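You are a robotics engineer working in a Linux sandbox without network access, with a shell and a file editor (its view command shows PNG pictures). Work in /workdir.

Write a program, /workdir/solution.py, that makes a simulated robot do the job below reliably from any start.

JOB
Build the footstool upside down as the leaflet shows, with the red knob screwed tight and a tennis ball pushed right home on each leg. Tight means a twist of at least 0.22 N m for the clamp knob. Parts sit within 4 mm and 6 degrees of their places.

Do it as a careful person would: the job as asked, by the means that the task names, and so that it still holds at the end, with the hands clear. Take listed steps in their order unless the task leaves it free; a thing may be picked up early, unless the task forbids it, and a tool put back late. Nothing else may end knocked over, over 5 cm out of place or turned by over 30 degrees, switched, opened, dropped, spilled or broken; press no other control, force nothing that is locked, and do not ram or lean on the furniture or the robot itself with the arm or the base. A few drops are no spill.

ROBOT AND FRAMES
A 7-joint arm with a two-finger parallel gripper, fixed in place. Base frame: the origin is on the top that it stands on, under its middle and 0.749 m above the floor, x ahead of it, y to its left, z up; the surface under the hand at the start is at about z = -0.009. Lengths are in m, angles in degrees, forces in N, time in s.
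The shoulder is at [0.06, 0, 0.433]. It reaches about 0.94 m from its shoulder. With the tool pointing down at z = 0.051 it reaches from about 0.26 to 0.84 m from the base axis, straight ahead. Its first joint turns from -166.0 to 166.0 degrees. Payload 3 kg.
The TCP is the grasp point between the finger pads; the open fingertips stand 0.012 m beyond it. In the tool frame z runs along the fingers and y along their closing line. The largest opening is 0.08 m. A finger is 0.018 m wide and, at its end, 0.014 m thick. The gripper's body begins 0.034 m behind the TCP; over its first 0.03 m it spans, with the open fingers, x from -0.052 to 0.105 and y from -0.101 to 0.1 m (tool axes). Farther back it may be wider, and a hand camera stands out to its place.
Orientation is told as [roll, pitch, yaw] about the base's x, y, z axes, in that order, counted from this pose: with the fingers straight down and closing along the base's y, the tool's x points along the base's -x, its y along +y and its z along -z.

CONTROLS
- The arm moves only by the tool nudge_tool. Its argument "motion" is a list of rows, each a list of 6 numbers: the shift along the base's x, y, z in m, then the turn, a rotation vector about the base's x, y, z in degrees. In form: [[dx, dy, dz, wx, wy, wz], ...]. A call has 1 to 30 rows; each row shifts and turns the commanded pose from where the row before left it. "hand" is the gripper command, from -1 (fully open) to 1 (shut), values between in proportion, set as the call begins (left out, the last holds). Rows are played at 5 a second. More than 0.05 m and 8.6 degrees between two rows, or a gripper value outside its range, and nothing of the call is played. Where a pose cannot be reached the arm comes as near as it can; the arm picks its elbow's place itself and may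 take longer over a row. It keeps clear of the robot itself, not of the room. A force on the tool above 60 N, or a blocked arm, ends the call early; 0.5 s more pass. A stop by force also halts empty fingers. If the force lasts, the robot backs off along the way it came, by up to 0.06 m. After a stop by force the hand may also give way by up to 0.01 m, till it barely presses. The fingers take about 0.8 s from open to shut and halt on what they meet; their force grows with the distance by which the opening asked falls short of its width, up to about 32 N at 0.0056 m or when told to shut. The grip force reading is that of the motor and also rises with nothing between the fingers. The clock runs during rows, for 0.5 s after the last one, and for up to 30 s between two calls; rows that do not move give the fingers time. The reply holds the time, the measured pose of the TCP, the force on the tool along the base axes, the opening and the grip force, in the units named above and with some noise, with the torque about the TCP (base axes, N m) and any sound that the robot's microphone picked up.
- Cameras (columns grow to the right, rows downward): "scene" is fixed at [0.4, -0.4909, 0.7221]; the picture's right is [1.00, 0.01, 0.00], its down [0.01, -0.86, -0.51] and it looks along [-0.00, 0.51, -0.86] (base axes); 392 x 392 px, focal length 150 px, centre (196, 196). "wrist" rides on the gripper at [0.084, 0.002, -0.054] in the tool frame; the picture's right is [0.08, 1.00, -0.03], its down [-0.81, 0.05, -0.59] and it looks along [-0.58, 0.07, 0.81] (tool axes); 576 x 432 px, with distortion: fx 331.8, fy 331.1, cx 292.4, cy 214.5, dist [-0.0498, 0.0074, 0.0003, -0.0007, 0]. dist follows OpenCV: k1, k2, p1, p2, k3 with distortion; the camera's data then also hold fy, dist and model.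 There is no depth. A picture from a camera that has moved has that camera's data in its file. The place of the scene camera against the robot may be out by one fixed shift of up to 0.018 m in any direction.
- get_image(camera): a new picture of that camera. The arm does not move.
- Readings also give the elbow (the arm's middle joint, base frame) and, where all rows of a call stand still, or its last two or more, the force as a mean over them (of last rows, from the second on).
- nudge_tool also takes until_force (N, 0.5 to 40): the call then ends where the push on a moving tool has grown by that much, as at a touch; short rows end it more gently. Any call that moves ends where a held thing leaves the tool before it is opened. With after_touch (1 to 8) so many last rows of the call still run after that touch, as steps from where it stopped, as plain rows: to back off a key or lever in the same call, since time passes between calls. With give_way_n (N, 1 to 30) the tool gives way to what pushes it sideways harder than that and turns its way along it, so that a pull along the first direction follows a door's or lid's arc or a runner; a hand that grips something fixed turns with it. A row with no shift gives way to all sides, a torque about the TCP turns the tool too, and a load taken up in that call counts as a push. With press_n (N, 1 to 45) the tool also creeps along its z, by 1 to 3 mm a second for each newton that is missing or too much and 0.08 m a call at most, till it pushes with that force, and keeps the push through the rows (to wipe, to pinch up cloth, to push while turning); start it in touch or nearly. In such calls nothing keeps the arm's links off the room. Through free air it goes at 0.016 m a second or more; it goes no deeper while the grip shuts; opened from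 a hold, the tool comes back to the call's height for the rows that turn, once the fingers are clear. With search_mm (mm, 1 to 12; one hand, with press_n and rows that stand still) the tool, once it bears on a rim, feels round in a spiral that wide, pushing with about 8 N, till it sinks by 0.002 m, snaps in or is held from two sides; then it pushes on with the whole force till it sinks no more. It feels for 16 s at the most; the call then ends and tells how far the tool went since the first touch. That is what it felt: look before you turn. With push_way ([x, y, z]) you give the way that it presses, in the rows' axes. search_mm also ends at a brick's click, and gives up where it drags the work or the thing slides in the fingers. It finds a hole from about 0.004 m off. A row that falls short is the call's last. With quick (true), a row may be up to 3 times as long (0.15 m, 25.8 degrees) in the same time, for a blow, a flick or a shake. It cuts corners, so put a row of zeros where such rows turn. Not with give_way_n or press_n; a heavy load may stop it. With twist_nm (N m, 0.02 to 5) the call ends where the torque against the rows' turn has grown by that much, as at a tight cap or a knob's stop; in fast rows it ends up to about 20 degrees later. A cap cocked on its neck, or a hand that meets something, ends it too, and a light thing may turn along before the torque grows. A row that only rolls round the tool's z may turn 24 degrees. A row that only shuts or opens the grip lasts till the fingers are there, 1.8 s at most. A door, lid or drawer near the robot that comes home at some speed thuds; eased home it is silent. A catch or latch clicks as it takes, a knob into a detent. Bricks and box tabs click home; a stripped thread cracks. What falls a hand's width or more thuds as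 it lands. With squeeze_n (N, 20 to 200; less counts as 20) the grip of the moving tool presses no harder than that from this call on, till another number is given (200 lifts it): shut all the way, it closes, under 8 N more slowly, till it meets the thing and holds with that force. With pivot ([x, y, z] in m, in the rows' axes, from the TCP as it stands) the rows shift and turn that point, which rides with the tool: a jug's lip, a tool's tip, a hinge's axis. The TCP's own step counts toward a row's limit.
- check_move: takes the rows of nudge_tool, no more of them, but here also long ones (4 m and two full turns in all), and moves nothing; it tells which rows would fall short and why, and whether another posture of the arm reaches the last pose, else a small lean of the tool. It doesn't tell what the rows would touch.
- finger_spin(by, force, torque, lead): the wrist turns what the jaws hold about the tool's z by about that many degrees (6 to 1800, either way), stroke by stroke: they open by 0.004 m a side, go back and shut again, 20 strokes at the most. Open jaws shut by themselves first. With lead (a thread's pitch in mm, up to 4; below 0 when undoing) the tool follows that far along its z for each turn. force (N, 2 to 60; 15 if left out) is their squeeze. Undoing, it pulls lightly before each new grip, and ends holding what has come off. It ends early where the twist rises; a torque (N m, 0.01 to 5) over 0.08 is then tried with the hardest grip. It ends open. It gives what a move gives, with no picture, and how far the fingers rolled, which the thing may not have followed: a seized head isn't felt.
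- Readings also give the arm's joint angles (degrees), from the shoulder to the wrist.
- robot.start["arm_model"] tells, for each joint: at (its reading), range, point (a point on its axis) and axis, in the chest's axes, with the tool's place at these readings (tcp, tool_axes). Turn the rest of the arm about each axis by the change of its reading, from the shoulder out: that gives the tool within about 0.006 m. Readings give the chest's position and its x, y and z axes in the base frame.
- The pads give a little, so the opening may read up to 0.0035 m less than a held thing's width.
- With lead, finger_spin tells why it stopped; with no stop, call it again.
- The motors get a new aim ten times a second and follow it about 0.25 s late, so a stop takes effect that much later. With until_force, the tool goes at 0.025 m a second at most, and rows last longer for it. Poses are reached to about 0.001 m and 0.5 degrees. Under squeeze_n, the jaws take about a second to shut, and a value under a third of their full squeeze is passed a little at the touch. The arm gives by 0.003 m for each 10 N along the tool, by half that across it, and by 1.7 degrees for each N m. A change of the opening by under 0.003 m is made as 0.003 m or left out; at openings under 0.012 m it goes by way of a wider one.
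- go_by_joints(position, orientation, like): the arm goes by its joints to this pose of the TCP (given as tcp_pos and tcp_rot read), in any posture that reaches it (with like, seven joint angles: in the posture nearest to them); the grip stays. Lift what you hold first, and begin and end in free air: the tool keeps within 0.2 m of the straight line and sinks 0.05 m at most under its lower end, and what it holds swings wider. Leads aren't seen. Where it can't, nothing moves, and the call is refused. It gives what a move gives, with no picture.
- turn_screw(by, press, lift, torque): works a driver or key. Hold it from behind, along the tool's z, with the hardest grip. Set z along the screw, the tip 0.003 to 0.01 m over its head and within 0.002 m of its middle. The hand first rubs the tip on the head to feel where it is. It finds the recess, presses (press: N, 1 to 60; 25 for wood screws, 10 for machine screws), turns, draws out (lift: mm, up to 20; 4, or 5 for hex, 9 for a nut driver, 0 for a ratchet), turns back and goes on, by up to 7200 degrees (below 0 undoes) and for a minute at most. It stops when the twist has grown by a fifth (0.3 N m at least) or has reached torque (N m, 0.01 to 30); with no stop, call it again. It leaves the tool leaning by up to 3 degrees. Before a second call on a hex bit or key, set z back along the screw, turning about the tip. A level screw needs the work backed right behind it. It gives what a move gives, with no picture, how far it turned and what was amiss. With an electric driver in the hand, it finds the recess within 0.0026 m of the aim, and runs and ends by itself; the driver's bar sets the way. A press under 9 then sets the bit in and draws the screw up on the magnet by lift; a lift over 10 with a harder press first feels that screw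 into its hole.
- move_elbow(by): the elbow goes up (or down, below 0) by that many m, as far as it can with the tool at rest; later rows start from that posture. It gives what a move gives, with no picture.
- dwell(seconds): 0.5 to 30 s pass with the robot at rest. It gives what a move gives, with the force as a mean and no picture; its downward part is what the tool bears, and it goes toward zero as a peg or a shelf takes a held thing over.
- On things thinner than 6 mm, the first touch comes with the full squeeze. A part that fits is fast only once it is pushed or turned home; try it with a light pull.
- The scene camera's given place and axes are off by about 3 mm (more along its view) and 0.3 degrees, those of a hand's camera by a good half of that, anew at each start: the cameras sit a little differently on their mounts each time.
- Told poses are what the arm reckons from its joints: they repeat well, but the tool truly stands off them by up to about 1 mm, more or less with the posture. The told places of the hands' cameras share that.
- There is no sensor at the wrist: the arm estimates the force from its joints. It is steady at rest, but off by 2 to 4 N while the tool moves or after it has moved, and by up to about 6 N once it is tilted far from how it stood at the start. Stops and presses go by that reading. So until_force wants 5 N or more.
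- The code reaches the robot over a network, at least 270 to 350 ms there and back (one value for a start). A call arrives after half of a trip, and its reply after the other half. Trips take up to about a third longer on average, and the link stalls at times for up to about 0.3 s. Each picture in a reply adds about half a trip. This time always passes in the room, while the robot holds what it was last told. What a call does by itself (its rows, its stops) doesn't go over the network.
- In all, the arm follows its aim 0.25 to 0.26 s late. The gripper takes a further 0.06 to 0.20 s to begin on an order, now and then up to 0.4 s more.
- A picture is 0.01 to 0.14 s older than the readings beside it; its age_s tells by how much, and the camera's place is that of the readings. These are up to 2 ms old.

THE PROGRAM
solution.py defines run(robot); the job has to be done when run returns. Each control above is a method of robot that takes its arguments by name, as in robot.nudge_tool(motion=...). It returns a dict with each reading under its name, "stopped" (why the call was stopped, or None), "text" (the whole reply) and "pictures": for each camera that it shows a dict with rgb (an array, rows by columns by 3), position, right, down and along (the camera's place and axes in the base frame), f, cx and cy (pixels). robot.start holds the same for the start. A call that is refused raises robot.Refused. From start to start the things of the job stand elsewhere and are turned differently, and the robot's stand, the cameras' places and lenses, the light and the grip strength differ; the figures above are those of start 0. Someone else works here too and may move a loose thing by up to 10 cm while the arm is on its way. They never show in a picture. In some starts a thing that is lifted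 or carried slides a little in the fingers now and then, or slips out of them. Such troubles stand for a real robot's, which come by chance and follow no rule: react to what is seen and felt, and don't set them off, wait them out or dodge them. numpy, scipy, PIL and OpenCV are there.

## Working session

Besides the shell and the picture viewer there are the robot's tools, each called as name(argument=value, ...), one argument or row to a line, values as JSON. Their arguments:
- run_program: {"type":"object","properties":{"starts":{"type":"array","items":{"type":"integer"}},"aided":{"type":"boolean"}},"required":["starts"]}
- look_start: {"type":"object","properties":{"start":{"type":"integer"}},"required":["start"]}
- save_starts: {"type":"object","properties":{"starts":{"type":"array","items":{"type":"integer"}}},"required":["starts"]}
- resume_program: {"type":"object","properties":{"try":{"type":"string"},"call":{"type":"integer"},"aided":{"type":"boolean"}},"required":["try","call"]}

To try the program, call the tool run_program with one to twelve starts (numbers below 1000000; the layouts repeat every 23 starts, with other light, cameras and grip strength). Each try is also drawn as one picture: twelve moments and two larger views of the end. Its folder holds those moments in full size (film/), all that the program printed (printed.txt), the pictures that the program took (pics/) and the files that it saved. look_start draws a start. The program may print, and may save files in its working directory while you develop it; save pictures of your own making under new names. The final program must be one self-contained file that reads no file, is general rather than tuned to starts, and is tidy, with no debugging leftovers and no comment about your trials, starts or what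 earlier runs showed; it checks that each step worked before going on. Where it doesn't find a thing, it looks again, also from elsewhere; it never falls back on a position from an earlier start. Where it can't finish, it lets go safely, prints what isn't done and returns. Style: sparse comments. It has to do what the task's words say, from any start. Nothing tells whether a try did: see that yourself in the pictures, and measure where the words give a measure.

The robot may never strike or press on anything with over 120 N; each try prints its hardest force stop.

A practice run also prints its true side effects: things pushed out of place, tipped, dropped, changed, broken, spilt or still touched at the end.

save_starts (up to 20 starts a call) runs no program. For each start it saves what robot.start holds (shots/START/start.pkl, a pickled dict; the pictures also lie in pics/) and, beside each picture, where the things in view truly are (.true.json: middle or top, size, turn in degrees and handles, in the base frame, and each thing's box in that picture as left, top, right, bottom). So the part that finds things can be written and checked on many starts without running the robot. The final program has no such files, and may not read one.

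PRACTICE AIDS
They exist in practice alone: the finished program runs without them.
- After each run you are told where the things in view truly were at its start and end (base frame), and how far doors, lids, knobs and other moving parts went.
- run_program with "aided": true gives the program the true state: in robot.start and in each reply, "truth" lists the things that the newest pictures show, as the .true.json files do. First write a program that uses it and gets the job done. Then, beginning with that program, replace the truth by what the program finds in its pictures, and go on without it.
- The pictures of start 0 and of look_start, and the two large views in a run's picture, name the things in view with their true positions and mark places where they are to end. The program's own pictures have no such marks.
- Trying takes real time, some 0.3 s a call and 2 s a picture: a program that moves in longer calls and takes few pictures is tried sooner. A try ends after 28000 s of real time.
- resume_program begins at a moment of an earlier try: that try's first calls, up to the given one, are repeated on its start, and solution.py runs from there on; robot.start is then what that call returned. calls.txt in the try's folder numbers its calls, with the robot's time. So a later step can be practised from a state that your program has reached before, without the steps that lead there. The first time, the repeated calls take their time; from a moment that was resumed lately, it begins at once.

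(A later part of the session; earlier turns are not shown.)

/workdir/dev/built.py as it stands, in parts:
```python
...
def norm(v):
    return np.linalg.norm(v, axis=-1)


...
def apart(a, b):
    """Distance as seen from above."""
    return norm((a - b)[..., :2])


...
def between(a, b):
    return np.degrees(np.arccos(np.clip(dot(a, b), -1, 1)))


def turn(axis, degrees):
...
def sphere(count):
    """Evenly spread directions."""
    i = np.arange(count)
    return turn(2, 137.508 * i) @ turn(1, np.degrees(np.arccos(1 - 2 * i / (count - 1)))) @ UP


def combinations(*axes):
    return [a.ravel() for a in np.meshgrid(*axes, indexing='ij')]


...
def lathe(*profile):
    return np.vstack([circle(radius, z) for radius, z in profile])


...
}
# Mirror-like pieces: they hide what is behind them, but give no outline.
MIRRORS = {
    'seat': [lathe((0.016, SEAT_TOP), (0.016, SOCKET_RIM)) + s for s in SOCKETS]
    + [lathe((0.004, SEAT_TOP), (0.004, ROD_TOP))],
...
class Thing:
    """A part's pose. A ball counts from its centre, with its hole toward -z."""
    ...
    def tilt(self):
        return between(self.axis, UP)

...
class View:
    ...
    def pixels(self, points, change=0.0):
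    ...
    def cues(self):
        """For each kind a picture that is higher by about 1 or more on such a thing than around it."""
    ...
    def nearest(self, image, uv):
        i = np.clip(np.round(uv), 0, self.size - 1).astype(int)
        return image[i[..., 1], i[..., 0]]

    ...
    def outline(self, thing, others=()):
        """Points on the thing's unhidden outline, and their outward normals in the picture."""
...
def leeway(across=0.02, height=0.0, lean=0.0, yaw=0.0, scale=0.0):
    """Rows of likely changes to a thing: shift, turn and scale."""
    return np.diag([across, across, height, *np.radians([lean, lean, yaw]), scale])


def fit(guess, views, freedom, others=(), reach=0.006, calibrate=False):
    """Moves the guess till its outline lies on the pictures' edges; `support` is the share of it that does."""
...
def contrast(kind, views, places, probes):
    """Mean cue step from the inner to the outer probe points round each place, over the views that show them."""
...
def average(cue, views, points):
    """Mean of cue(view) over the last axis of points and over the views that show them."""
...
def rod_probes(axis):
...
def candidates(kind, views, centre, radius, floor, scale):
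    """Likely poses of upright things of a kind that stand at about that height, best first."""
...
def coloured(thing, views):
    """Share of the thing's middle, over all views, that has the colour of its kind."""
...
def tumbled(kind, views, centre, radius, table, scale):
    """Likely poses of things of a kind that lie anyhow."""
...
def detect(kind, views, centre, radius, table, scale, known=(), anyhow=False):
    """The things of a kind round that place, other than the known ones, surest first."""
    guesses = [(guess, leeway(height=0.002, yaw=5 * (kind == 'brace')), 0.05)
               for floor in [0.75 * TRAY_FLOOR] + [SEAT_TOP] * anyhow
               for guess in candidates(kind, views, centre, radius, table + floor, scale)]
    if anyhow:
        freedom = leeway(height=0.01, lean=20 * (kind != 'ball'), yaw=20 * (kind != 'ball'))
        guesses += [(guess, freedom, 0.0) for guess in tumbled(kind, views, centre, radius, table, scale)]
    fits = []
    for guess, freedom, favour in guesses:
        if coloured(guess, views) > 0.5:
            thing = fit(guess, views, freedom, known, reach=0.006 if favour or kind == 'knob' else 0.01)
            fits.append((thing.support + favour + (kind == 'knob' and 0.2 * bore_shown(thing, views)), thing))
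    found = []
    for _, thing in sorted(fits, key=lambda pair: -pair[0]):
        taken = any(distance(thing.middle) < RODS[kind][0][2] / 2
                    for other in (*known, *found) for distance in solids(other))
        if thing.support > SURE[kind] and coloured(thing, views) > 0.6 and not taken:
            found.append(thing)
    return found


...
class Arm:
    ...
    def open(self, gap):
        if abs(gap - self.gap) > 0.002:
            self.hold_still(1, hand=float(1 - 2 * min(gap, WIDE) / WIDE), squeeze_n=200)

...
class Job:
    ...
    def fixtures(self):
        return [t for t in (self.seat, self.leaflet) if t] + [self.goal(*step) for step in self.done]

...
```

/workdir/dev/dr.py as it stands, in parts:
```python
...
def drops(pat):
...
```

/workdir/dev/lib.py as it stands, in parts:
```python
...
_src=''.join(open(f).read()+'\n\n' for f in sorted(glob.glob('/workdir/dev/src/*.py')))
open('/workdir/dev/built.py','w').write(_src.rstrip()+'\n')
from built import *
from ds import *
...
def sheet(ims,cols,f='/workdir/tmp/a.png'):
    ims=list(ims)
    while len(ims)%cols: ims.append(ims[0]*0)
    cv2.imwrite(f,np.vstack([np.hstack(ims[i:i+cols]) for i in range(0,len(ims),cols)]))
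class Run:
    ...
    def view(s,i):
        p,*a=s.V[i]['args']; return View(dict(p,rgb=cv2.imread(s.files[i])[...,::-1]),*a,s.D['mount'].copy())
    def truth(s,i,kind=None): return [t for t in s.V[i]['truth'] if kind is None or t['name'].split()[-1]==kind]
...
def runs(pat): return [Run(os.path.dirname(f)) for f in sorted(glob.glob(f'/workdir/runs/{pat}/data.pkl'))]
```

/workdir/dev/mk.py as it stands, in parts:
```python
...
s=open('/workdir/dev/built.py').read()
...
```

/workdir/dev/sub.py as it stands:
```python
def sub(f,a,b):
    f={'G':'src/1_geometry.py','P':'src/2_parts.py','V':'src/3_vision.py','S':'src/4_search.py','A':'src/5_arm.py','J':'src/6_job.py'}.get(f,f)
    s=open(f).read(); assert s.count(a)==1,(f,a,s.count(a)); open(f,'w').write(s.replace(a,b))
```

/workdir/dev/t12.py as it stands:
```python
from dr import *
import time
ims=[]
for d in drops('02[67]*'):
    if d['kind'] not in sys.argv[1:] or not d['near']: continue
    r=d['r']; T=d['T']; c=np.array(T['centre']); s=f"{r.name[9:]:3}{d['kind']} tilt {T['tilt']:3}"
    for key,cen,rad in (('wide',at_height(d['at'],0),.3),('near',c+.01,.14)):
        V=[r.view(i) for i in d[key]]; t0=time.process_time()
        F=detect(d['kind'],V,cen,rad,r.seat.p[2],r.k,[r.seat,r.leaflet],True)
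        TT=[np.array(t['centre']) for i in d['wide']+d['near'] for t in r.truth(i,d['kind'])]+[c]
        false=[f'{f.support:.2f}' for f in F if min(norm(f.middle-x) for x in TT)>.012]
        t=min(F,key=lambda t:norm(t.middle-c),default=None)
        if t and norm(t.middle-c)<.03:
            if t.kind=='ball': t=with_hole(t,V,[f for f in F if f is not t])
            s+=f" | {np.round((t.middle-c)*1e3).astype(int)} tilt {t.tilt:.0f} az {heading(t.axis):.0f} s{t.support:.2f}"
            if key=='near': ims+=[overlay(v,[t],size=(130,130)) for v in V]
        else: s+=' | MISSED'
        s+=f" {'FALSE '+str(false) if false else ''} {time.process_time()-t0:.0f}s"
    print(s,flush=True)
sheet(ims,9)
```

View /workdir/tmp/a.png

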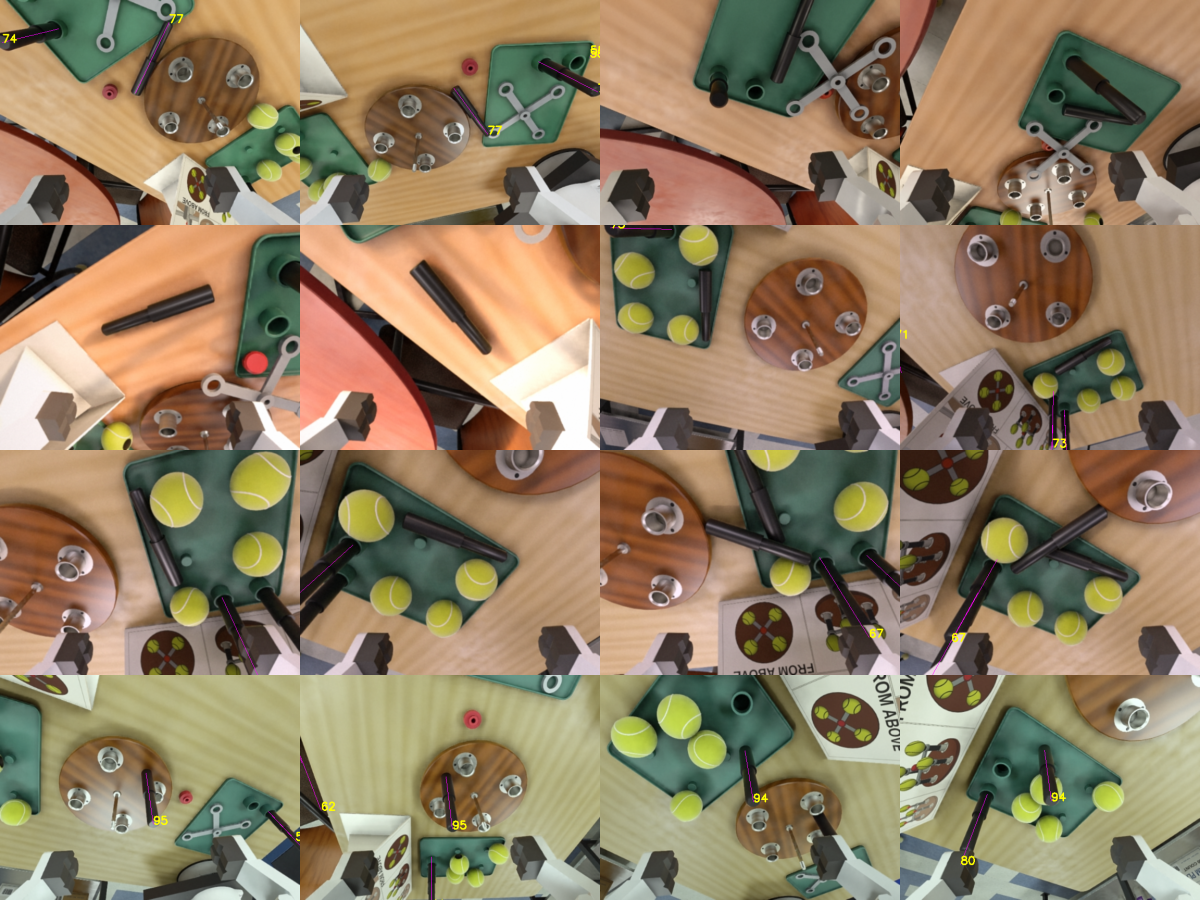

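```bash
cd /workdir/dev && cat > t14.py <<'E'
from lib import *
import sys,time
kind=sys.argv[1]; anyhow='any' in sys.argv; E=[];S=[];miss=[];false=[]
for r in runs('02[45]*'):
    TT=[t for v in r.V for t in v['truth'] if t['name'].split()[-1]==kind]
    for st in r.D['stocks']:
        if len(st['views'])>3: continue
        here=[t for i in st['views'] for t in r.truth(i,kind) if apart(np.array(t['centre']),st['centre'])<.01]
        if not here: continue
        seat=Thing(**st['seat']); j=Job.__new__(Job); j.seat=seat; j.leaflet=r.leaflet; j.done=j.placed=st['done']
        V=[r.view(i) for i in st['views']]; c=np.array(here[0]['centre'])
        F=detect(kind,V,st['centre'],st['radius'],seat.p[2],seat.scale,j.fixtures(),anyhow)
        t=min(F,key=lambda t:norm(t.middle-c),default=None)
        if not t or norm(t.middle-c)>.008 or t.tilt>8: miss.append((r.name,st['views'][0],t and round(t.tilt))); continue
        E.append((t.middle-c)*1e3); S.append(t.support)
        false+=[(r.name,st['views'][0],round(f.support*100),round(f.tilt)) for f in F if min(norm(f.middle-x['centre']) for x in TT)>.012]
E=np.array(E); print(len(E),'rms',np.sqrt((E**2).mean(0)),'max',np.abs(E).max(0),'support',np.percentile(S,[0,5,50]),'\nmiss',miss,'\nfalse',false)
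E
python3 t14.py leg; python3 - <<'E'
from sub import sub
sub('V',"'leg': -light.max(-1) / 0.5,","'leg': (light.min(-1) - 2 * light.max(-1)) / 0.6,")
sub('S',"'leg': -8.8","'leg': -8.1")
sub('S',"def average(cue, views, points):","def average(cue, views, points, least=1):")
sub('S',"np.maximum(count, 1)","np.maximum(count, least)")
sub('S',"COLOUR[thing.kind], views, points)","COLOUR[thing.kind], views, points, 2 * len(points))")
sub('S',"over all views, that","over two or more views, that")
sub('S',"views, places[:, None]) > 0.6]","views, places[:, None], 2) > 0.6]")
E
python3 t14.py leg & python3 t12.py leg; wait
```

```text
61 rms [0.62 0.6  0.85] max [1.65 1.62 2.  ] support [0.55 0.65 0.73] 
miss [('024_start6', 18, 0), ('025_start13', 18, 0)] 
false [('025_start11', 18, 58, 0)]
61 rms [0.62 0.61 0.83] max [1.65 1.63 2.21] support [0.55 0.64 0.73] 
miss [('024_start6', 18, 0), ('025_start13', 18, None)] 
false []Traceback (most recent call last):
  File "/workdir/dev/t12.py", line 4, in <module>
    for d in drops('02[67]*'):
             ~~~~~^^^^^^^^^^^
  File "/workdir/dev/dr.py", line 5, in drops
    for r in runs(pat):
             ~~~~^^^^^
  File "/workdir/dev/lib.py", line 42, in runs
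    def runs(pat): return [Run(os.path.dirname(f)) for f in sorted(glob.glob(f'/workdir/runs/{pat}/data.pkl'))]
                           ~~~^^^^^^^^^^^^^^^^^^^^
  File "/workdir/dev/lib.py", line 36, in __init__
    s.files=sorted(glob.glob(s.dir+'/pics/*_wrist.png'),key=lambda f:int(f.split('/')[-1].split('_')[0])); s.V=s.D['views']; s.files=s.files[-len(s.V):]; s.seat=Thing(**s.D['seat']); s.k=s.seat.scale
                                                                                                                                                                 ^^^^^
NameError: name 'Thing' is not defined
```

```bash
cd /workdir/dev && python3 - <<'E'
from sub import sub
sub('lib.py',"open('/workdir/dev/built.py','w').write(_src.rstrip()+'\\n')","open(f'/workdir/dev/.b{os.getpid()}','w').write(_src.rstrip()+'\\n'); os.replace(f'/workdir/dev/.b{os.getpid()}','/workdir/dev/built.py')")
sub('P',"# Mirror-like pieces: they hide what is behind them, but give no outline.\nMIRRORS = {\n","# Pieces that hide what is behind them, but give no clear outline.\nSCREENS = {\n    'cup': [lathe((0.016, 0), (0.016, 0.024))],\n")
sub('V',"MIRRORS","SCREENS")
sub('S',"""            thing = fit(guess, views, freedom, known, reach""","""            cups = [Thing('cup', guess.p)] * (kind == 'leg' and favour > 0)
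            thing = fit(guess, views, freedom, [*known, *cups], reach""")
E
python3 t14.py leg & python3 t12.py leg; wait
```

```text
18 leg tilt  86 | [0 1 0] tilt 86 az 155 s0.83  4s | [0 1 2] tilt 86 az 155 s0.91  3s
11 leg tilt   0 | MISSED  5s | [-1  0  0] tilt 0 az 0 s0.90  6s
11 leg tilt  90 | [-1  1  0] tilt 90 az 148 s0.93  6s | [-1  0  0] tilt 90 az 148 s0.97  3s
61 rms [0.64 0.61 0.85] max [1.64 1.63 2.25] support [0.69 0.76 0.94] 
miss [('024_start6', 18, 0), ('025_start10', 30, 0)] 
false []
11 leg tilt   0 | [0 0 0] tilt 0 az 0 s0.91  4s | [0 0 0] tilt 0 az 0 s0.93  5s
13 leg tilt  90 | [2 1 0] tilt 90 az 39 s0.99  2s | [ 2  1 -1] tilt 90 az 39 s1.00  3s
19 leg tilt  90 | MISSED FALSE ['0.67'] 6s | [ 1 -2 -1] tilt 90 az 155 s0.79  5s
19 leg tilt  76 | MISSED  7s | MISSED FALSE ['0.58'] 6s
19 leg tilt  85 | [ 1 -2 -1] tilt 85 az -80 s0.86 FALSE ['0.62'] 8s | [ 0 -1  0] tilt 85 az -80 s0.91  4s
20 leg tilt   0 | MISSED FALSE ['0.64'] 4s | [ 0 -1  0] tilt 0 az 0 s0.78  4s
20 leg tilt  91 | MISSED  2s | [0 0 0] tilt 91 az -155 s0.92  2s
22 leg tilt   0 | MISSED  2s | [0 0 0] tilt 0 az 0 s0.87  2s
22 leg tilt 104 | MISSED  2s | [0 0 0] tilt 104 az 67 s0.97  2s
4  leg tilt   0 | [-1 -1  0] tilt 0 az 0 s0.95  2s | [ 0 -1  1] tilt 0 az 0 s0.99  1s
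4  leg tilt   0 | [-1 -1  0] tilt 0 az 0 s0.97  3s | [ 0 -1  0] tilt 0 az 0 s0.99  1s
4  leg tilt   0 | [ 0 -2  1] tilt 0 az 0 s0.97 FALSE ['0.82'] 2s | [ 1 -2  1] tilt 0 az 0 s0.96  1s
```

```bash
cd /workdir/dev && python3 - <<'E' | sed 's/np.float64//g'
from dr import *
for name,i0 in (('024_start6',18),('025_start10',30)):
    r=Run(name); st=[s for s in r.D['stocks'] if s['views'][0]==i0][0]; V=[r.view(i) for i in st['views']]
    print(name,[[t['centre'] for t in r.truth(i,'leg') if apart(np.array(t['centre']),st['centre'])<.01] for i in st['views']])
    for g in candidates('leg',V,st['centre'],.14,r.seat.p[2]+.003,r.k)[:3]: f=fit(g,V,leeway(height=.002),[Thing('cup',g.p)]); print('  ',g.p*1e3,round(g.support,2),coloured(g,V).round(2),f.support.round(2),coloured(f,V).round(2))
D=[d for d in drops('02[67]*') if d['kind']=='leg' and d['near']]
for k,key in ((5,'wide'),(6,'near')):
    d=D[k]; r=d['r']; V=[r.view(i) for i in d[key]]; c=np.array(d['T']['centre'])
    for g in tumbled('leg',V,*((c,.14) if key=='near' else (d['at'],.3)),r.seat.p[2],r.k):
        if norm(g.middle-c)<.04: f=fit(g,V,leeway(height=.01,lean=20,yaw=20),reach=.01); print(k,(g.middle-c)*1e3,coloured(g,V).round(2),(f.middle-c)*1e3,f.tilt.round(),f.support.round(2),coloured(f,V).round(2))
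E
```

```text
024_start6 [[[0.061, 0.274, 0.073]], [[0.061, 0.274, 0.073]]]
   [ 88.44 249.17  -3.  ] 0.74 1.0 0.62 1.0
   [ 60.44 281.17  -3.  ] 0.74 0.79 0.49 0.96
   [108.44 265.17  -3.  ] 0.5 0.5 0.31 0.42
025_start10 [[[-0.021, 0.66, 0.074]], [[-0.021, 0.66, 0.074]]]
   [-82.87 687.96  -2.32] 0.94 0.92 0.96 1.0
   [-18.87 667.96  -2.32] 0.94 1.0 0.48 1.0
   [-54.87 707.96  -2.32] 0.54 0.54 0.3 0.58
6 [-30.  -15.  -19.4] 0.81 [-30.17 -18.12 -12.58] 85.0 0.4 0.81
6 [-30.  -15.  -19.4] 0.83 [-33.65 -20.07  -9.09] 84.0 0.23 0.69
6 [ 25.  -20.   -3.4] 0.86 [ 18.78 -10.59 -11.9 ] 78.0 0.35 0.89
6 [ 25.  -20.   -3.4] 1.0 [ 15.32 -12.93 -16.95] 98.0 0.32 0.97
```

```bash
cd /workdir/dev && python3 - <<'E'
from sub import sub
sub('S',"reach=0.006 if favour or kind == 'knob' else 0.01)","reach=0.006 if kind == 'knob' else 0.01)")
sub('S',"places, 0.015, 10, 0.25)","places, 0.012, 24, 0.25)")
sub('S',"'leg': 0.55","'leg': 0.65")
E
python3 t14.py leg & python3 t12.py leg; wait; python3 t14.py ball any & (python3 t14.py knob any; python3 t14.py brace any); wait
```

```text
18 leg tilt  86 | [0 1 0] tilt 86 az 155 s0.83  5s | [0 1 2] tilt 86 az 155 s0.91  2s
11 leg tilt   0 | MISSED  4s | [-1  0  0] tilt 0 az 0 s0.89  5s
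11 leg tilt  90 | [-1  1  0] tilt 90 az 148 s0.93  4s | [-1  0  0] tilt 90 az 148 s0.97  5s
62 rms [0.63 0.61 0.84] max [1.64 1.63 2.26] support [0.69 0.76 0.94] 
miss [('024_start6', 18, None)] 
false []
11 leg tilt   0 | [0 0 0] tilt 0 az 0 s0.91  7s | [0 0 0] tilt 0 az 0 s0.93  8s
13 leg tilt  90 | [2 1 0] tilt 90 az 39 s0.99  4s | [ 2  1 -1] tilt 90 az 39 s1.00  6s
19 leg tilt  90 | MISSED FALSE ['0.67'] 8s | [ 1 -2 -1] tilt 90 az 155 s0.79  6s
19 leg tilt  76 | MISSED  10s | MISSED  9s
19 leg tilt  85 | [ 1 -2 -1] tilt 85 az -80 s0.86  10s | [ 0 -1  0] tilt 85 az -80 s0.91  6s
20 leg tilt   0 | MISSED  5s | [ 0 -1  0] tilt 0 az 0 s0.77  5s
20 leg tilt  91 | MISSED  2s | [0 0 0] tilt 91 az -155 s0.92  4s
22 leg tilt   0 | MISSED  3s | [0 0 0] tilt 0 az 0 s0.87  3s
22 leg tilt 104 | MISSED  3s | [0 0 0] tilt 104 az 67 s0.97  2s
4  leg tilt   0 | [-1 -1  0] tilt 0 az 0 s0.95  3s | [ 0 -1  1] tilt 0 az 0 s0.99  1s
4  leg tilt   0 | [-1 -1  0] tilt 0 az 0 s0.96  4s | [ 0 -1  0] tilt 0 az 0 s0.99  1s
4  leg tilt   0 | [ 0 -2  1] tilt 0 az 0 s0.97  3s | [ 1 -2  1] tilt 0 az 0 s0.96  2s
15 rms [0.54 0.52 0.62] max [1.43 0.9  1.19] support [0.97 0.98 1.  ] 
miss [('025_start10', 52, 33), ('025_start10', 54, 30)] 
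false []
13 rms [0.66 0.54 1.27] max [1.41 1.09 2.46] support [0.96 0.97 0.98] 
miss [] 
false []
44 rms [0.65 0.84 1.59] max [1.38 1.82 2.89] support [0.79 0.85 0.98] 
miss [] 
false []
```

```bash
cd /workdir/dev && python3 - <<'E' | sed 's/np.float64//g'
from dr import *
D=[d for d in drops('02[67]*') if d['kind']=='leg' and d['near']]
ims=[]
for k,key in ((5,'wide'),(6,'near')):
    d=D[k]; r=d['r']; V=[r.view(i) for i in d[key]]; c=np.array(d['T']['centre'])
    axes=sphere(400); s=[contrast('leg',V,c[None],rod_probes(a))[0] for a in axes]; print(max(s),axes[np.argmax(s)],[v.nearest(v.cues['leg'],v.pixels(c)) for v in V])
    for v in V: ims.append(cv2.resize(np.clip((v.cues['leg']+10)*70,0,255).astype('u1'),(300,225),interpolation=cv2.INTER_AREA))
sheet(ims,3)
E
```

```text
0.5782525869285535 [ 0.87 -0.28 -0.4 ] [np.float32(-7.006479), np.float32(-7.0602446), np.float32(-7.307401)]
0.5566397084380096 [0.87 0.48 0.13] [np.float32(-7.821646), np.float32(-6.9282193), np.float32(-6.9971743)]
```

View /workdir/tmp/a.png

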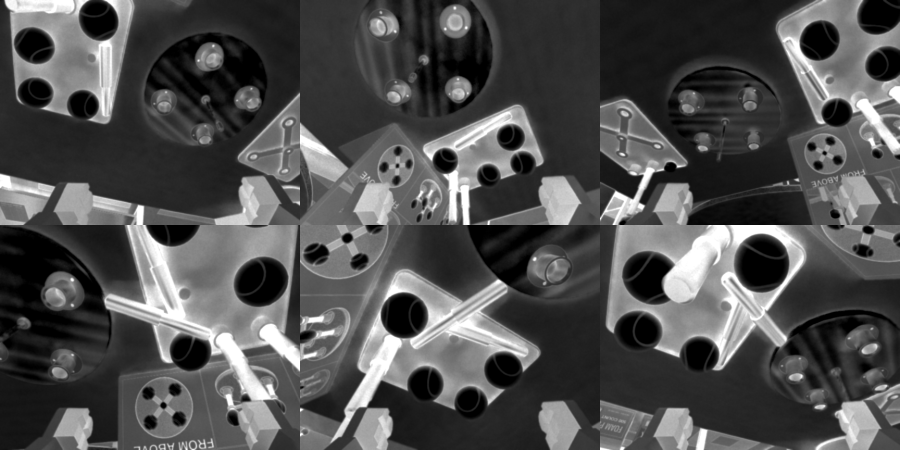

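```bash
cd /workdir/dev && python3 - <<'E'
from sub import sub
sub('V',"'leg': (light.min(-1) - 2 * light.max(-1)) / 0.6,","'leg': (0.4 * light.min(-1) - 1.1 * light.max(-1) - np.maximum(2.5 * (g - r), r - g)) / 0.4,")
sub('S',"'leg': -8.1","'leg': -8.8")
E
python3 t14.py leg & python3 t12.py leg | grep -E "FALSE|^19|MISSED.*MISSED"; wait
```

```text
63 rms [0.64 0.61 0.85] max [1.61 1.64 2.32] support [0.68 0.8  0.94] 
miss [] 
false []
19 leg tilt  90 | [ 1 -2  0] tilt 90 az 155 s0.86 FALSE ['0.69'] 4s | [ 0 -2 -1] tilt 90 az 155 s0.82  4s
19 leg tilt  76 | MISSED  6s | [ 1 -2  0] tilt 76 az 28 s0.83  6s
19 leg tilt  85 | [ 0 -2 -1] tilt 85 az -80 s0.87  7s | [ 1 -1  0] tilt 85 az -80 s0.94  4s
22 leg tilt 104 | MISSED FALSE ['0.81'] 3s | [0 0 1] tilt 104 az 67 s0.97  2s
```

```bash
cd /workdir/dev
cat >> src/3_vision.py <<'E'


def slid(thing, view, others):
    """Where a held thing is now; it may have slid along the pads or turned between them."""
    points, normals = view.outline(thing, others)
    x, z, angle = combinations(np.arange(-6, 7, 1.5), np.arange(-6, 15, 1.5), np.arange(-14, 15, 0.7) * (thing.kind != 'ball'))
    rots = view.tool @ turn(1, angle) @ view.tool.T
    shifts = view.tcp - rots @ view.tcp + np.stack([x, 0 * x, z], -1) @ view.tool.T / 1000
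    uv = view.pixels(points @ np.swapaxes(rots, 1, 2) + shifts[:, None])
    step = view.nearest(view.cues[thing.kind], uv - 3 * normals) - view.nearest(view.cues[thing.kind], uv + 3 * normals)
    best = np.argmax(np.clip(step, 0, 0.7).sum(1) - np.sqrt(x * x + z * z + angle * angle) / 2)
    freedom = np.diag([0.001, 0.0003, 0.001, 0.003, 0.015, 0.005]) @ block_diag(view.tool.T, view.tool.T, np.zeros((0, 1)))
    kept, moved = (fit(guess, [view], share * freedom[:3 if thing.kind == 'ball' else 6], others, reach=0)
                   for guess, share in ((thing, 0.1), (thing.moved(rots[best], shifts[best]), 1)))
    return moved if moved.support > max(kept.support + 0.04, 0.6) else replace(thing, support=kept.support)
E
cat > t10.py <<'E'
from lib import *
import sys
rng=np.random.default_rng(0)
for kind in sys.argv[1:]:
  R=[]
  for r in runs('02[57]*'):
    for i,V in enumerate(r.V):
        h=V['held']
        if not h or h['kind']!=kind: continue
        v=r.view(i); t=Thing(**h).moved(v.tool,v.tcp); T=r.truth(i,kind)
        if not T: continue
        T=min(T,key=lambda T:norm(T['centre']-t.middle))
        a=slid(t,v,[])
        dz,dx,an=rng.uniform(0,8),rng.uniform(-2,2),rng.uniform(-6,6)*(rng.random()<.5)*(kind!='ball')
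        rot=v.tool@turn(1,an)@v.tool.T; g=t.moved(rot,v.tcp-rot@v.tcp-v.tool@[dx,0,dz]/1e3); b=slid(g,v,[])
        R.append((f"{r.name[2:3]}_{r.name[9:]}#{V['n']}",(a.p-t.p)@v.tool*1e3,between(a.axis,t.axis),a.support,(T['centre']-t.middle)@v.tool*1e3,(b.p-a.p)@v.tool*1e3,between(a.axis,b.axis),b.support,(g.p-a.p)@v.tool*1e3))
  print('==',kind,len(R),'support',np.percentile([x[3] for x in R],[0,10,50]))
  ch=[x for x in R if norm(x[1])>1.5 or x[2]>1]
  print('changed',len(ch),*[f"{x[0]} {x[1].round().astype(int)} {x[2]:.0f}d true {x[4].round().astype(int)};" for x in ch[:10]])
  bad=[x for x in R if abs(x[5][0])>2.5 or abs(x[5][2])>(5 if kind=='leg' else 2.5) or x[6]>2.5]
  print('sim bad',len(bad),*[f"{x[0]} {x[8][::2].round().astype(int)}>{x[5][::2].round().astype(int)} {x[6]:.0f}d {x[3]:.2f}/{x[7]:.2f};" for x in bad[:10]])
E
python3 t10.py leg brace & python3 t10.py knob ball > ../tmp/o.txt; wait; cat ../tmp/o.txt
```

```text
== leg 97 support [0.   0.63 0.84]
changed 37 5_0#136 [ 2 -1 -2] 1d true [1 0 0]; 5_0#141 [1 0 1] 1d true [0 0 0]; 5_10#55 [-4  0  0] 2d true [-1  0  0]; 5_10#74 [-1  0  6] 0d true [1 0 5]; 5_10#80 [-6  0  5] 4d true [ 0 -1  5]; 5_10#97 [2 0 0] 2d true [-1  0  0]; 5_10#100 [-4  0  1] 2d true [0 1 1]; 5_11#73 [ 2  0 -2] 1d true [1 0 0]; 5_11#79 [-10   0   2] 5d true [ 0 -1 -1]; 5_11#115 [-5  0  0] 3d true [ 0  0 -1];
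sim bad 37 5_0#74 [-2 -7]>[-2 -7] 0d 0.61/0.46; 5_0#92 [6 0]>[6 0] 4d 0.63/0.44; 5_0#96 [ 7 -4]>[ 7 -4] 3d 0.41/0.24; 5_10#55 [15 -5]>[ 7 -2] 4d 0.90/0.83; 5_10#97 [ 5 -1]>[ 5 -1] 1d 0.63/0.30; 5_11#135 [-1  0]>[-4  0] 2d 0.84/0.80; 5_13#59 [ 1 -4]>[-6  1] 3d 0.86/0.88; 5_13#77 [ 0 -2]>[ 5 -2] 2d 0.74/0.67; 5_13#99 [ 0 -7]>[ 3 -8] 2d 0.84/0.80; 5_13#102 [11 -8]>[-5  2] 2d 0.80/0.82;
== brace 27 support [0.02 0.24 0.79]
changed 9 5_11#155 [ 2  0 -2] 0d true [-1  0 -1]; 5_11#160 [ 3  0 -3] 4d true [-1  0 -1]; 5_13#142 [ 2  0 -2] 0d true [-2  1 -1]; 5_13#147 [ 3  0 -3] 0d true [-2  0 -1]; 5_7#158 [ 1  0 -1] 0d true [ 0  0 -2]; 7_13#172 [2 0 0] 0d true [ 3 -1 -2]; 7_13#176 [2 0 0] 0d true [ 3 -1 -1]; 7_19#153 [3 0 1] 0d true [3 0 1]; 7_19#155 [3 0 0] 0d true [3 1 0];
sim bad 6 5_0#165 [-1 -6]>[-1 -6] 4d 0.38/0.03; 5_10#161 [-2 -3]>[-2 -3] 0d 0.02/0.00; 5_4#148 [ 1 -4]>[ 1 -4] 0d 0.36/0.05; 5_8#173 [ 1 -5]>[ 1 -5] 0d 0.75/0.02; 7_20#173 [ 0 -3]>[ 0 -3] 0d 0.06/0.02; 7_20#177 [-1 -5]>[-1 -5] 1d 0.05/0.02;
== knob 23 support [0.21 0.92 0.98]
changed 4 7_11#137 [2 0 0] 0d true [ 0  0 -1]; 7_11#139 [1 0 0] 1d true [ 1  0 -1]; 7_20#141 [0 0 2] 0d true [2 0 0]; 7_20#143 [2 0 2] 0d true [1 0 4];
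sim bad 8 5_10#184 [-2 -7]>[-2 -7] 0d 0.21/0.00; 5_10#188 [ 0 -4]>[ 0 -4] 4d 0.34/0.00; 5_11#177 [ 2 -7]>[ 3 -2] 4d 1.00/0.83; 5_4#165 [ 0 -4]>[ 4 -2] 4d 1.00/0.97; 5_7#180 [ 0 -1]>[1 0] 3d 0.91/0.79; 7_20#141 [ 1 -5]>[ 3 -3] 0d 0.95/0.98; 7_22#131 [ 0 -5]>[ 3 -1] 4d 1.00/0.92; 7_22#133 [ 0 -7]>[ 3 -3] 1d 0.96/0.92;
== ball 72 support [0.56 0.69 0.86]
changed 20 5_10#477 [-1  0  1] 0d true [-1  0 -1]; 5_10#534 [-2  0  2] 0d true [-1  1 -1]; 5_10#566 [-2  0  2] 0d true [ 1  0 -1]; 5_11#300 [-2  0  3] 0d true [ 0 -1 -1]; 5_11#304 [-2 -1  3] 0d true [ 0  0 -1]; 5_11#328 [-1  0  1] 0d true [ 0  0 -2]; 5_15#367 [-2  0  2] 0d true [ 0  0 -1]; 5_4#263 [-2  0  2] 0d true [-2  0  0]; 5_4#266 [-2  0  2] 0d true [-1  0  0]; 5_4#293 [-1  0  2] 0d true [ 1 -1  0];
sim bad 24 5_10#505 [ 1 -4]>[ 2 -3] 0d 0.99/0.82; 5_10#538 [ 2 -6]>[ 4 -5] 0d 0.86/0.68; 5_10#561 [ 2 -8]>[ 2 -3] 0d 0.87/0.78; 5_10#566 [ 2 -4]>[ 2 -3] 0d 0.83/0.64; 5_11#273 [ 0 -8]>[ 3 -4] 0d 0.96/0.61; 5_11#300 [ 1 -7]>[ 2 -3] 0d 0.97/0.78; 5_11#328 [ 0 -4]>[ 3 -4] 0d 0.87/0.73; 5_13#235 [ 2 -8]>[ 2 -8] 0d 0.92/0.16; 5_13#261 [ 1 -6]>[ 1 -6] 0d 0.59/0.06; 5_15#338 [ 2 -4]>[ 2 -4] 0d 0.70/0.46;
```

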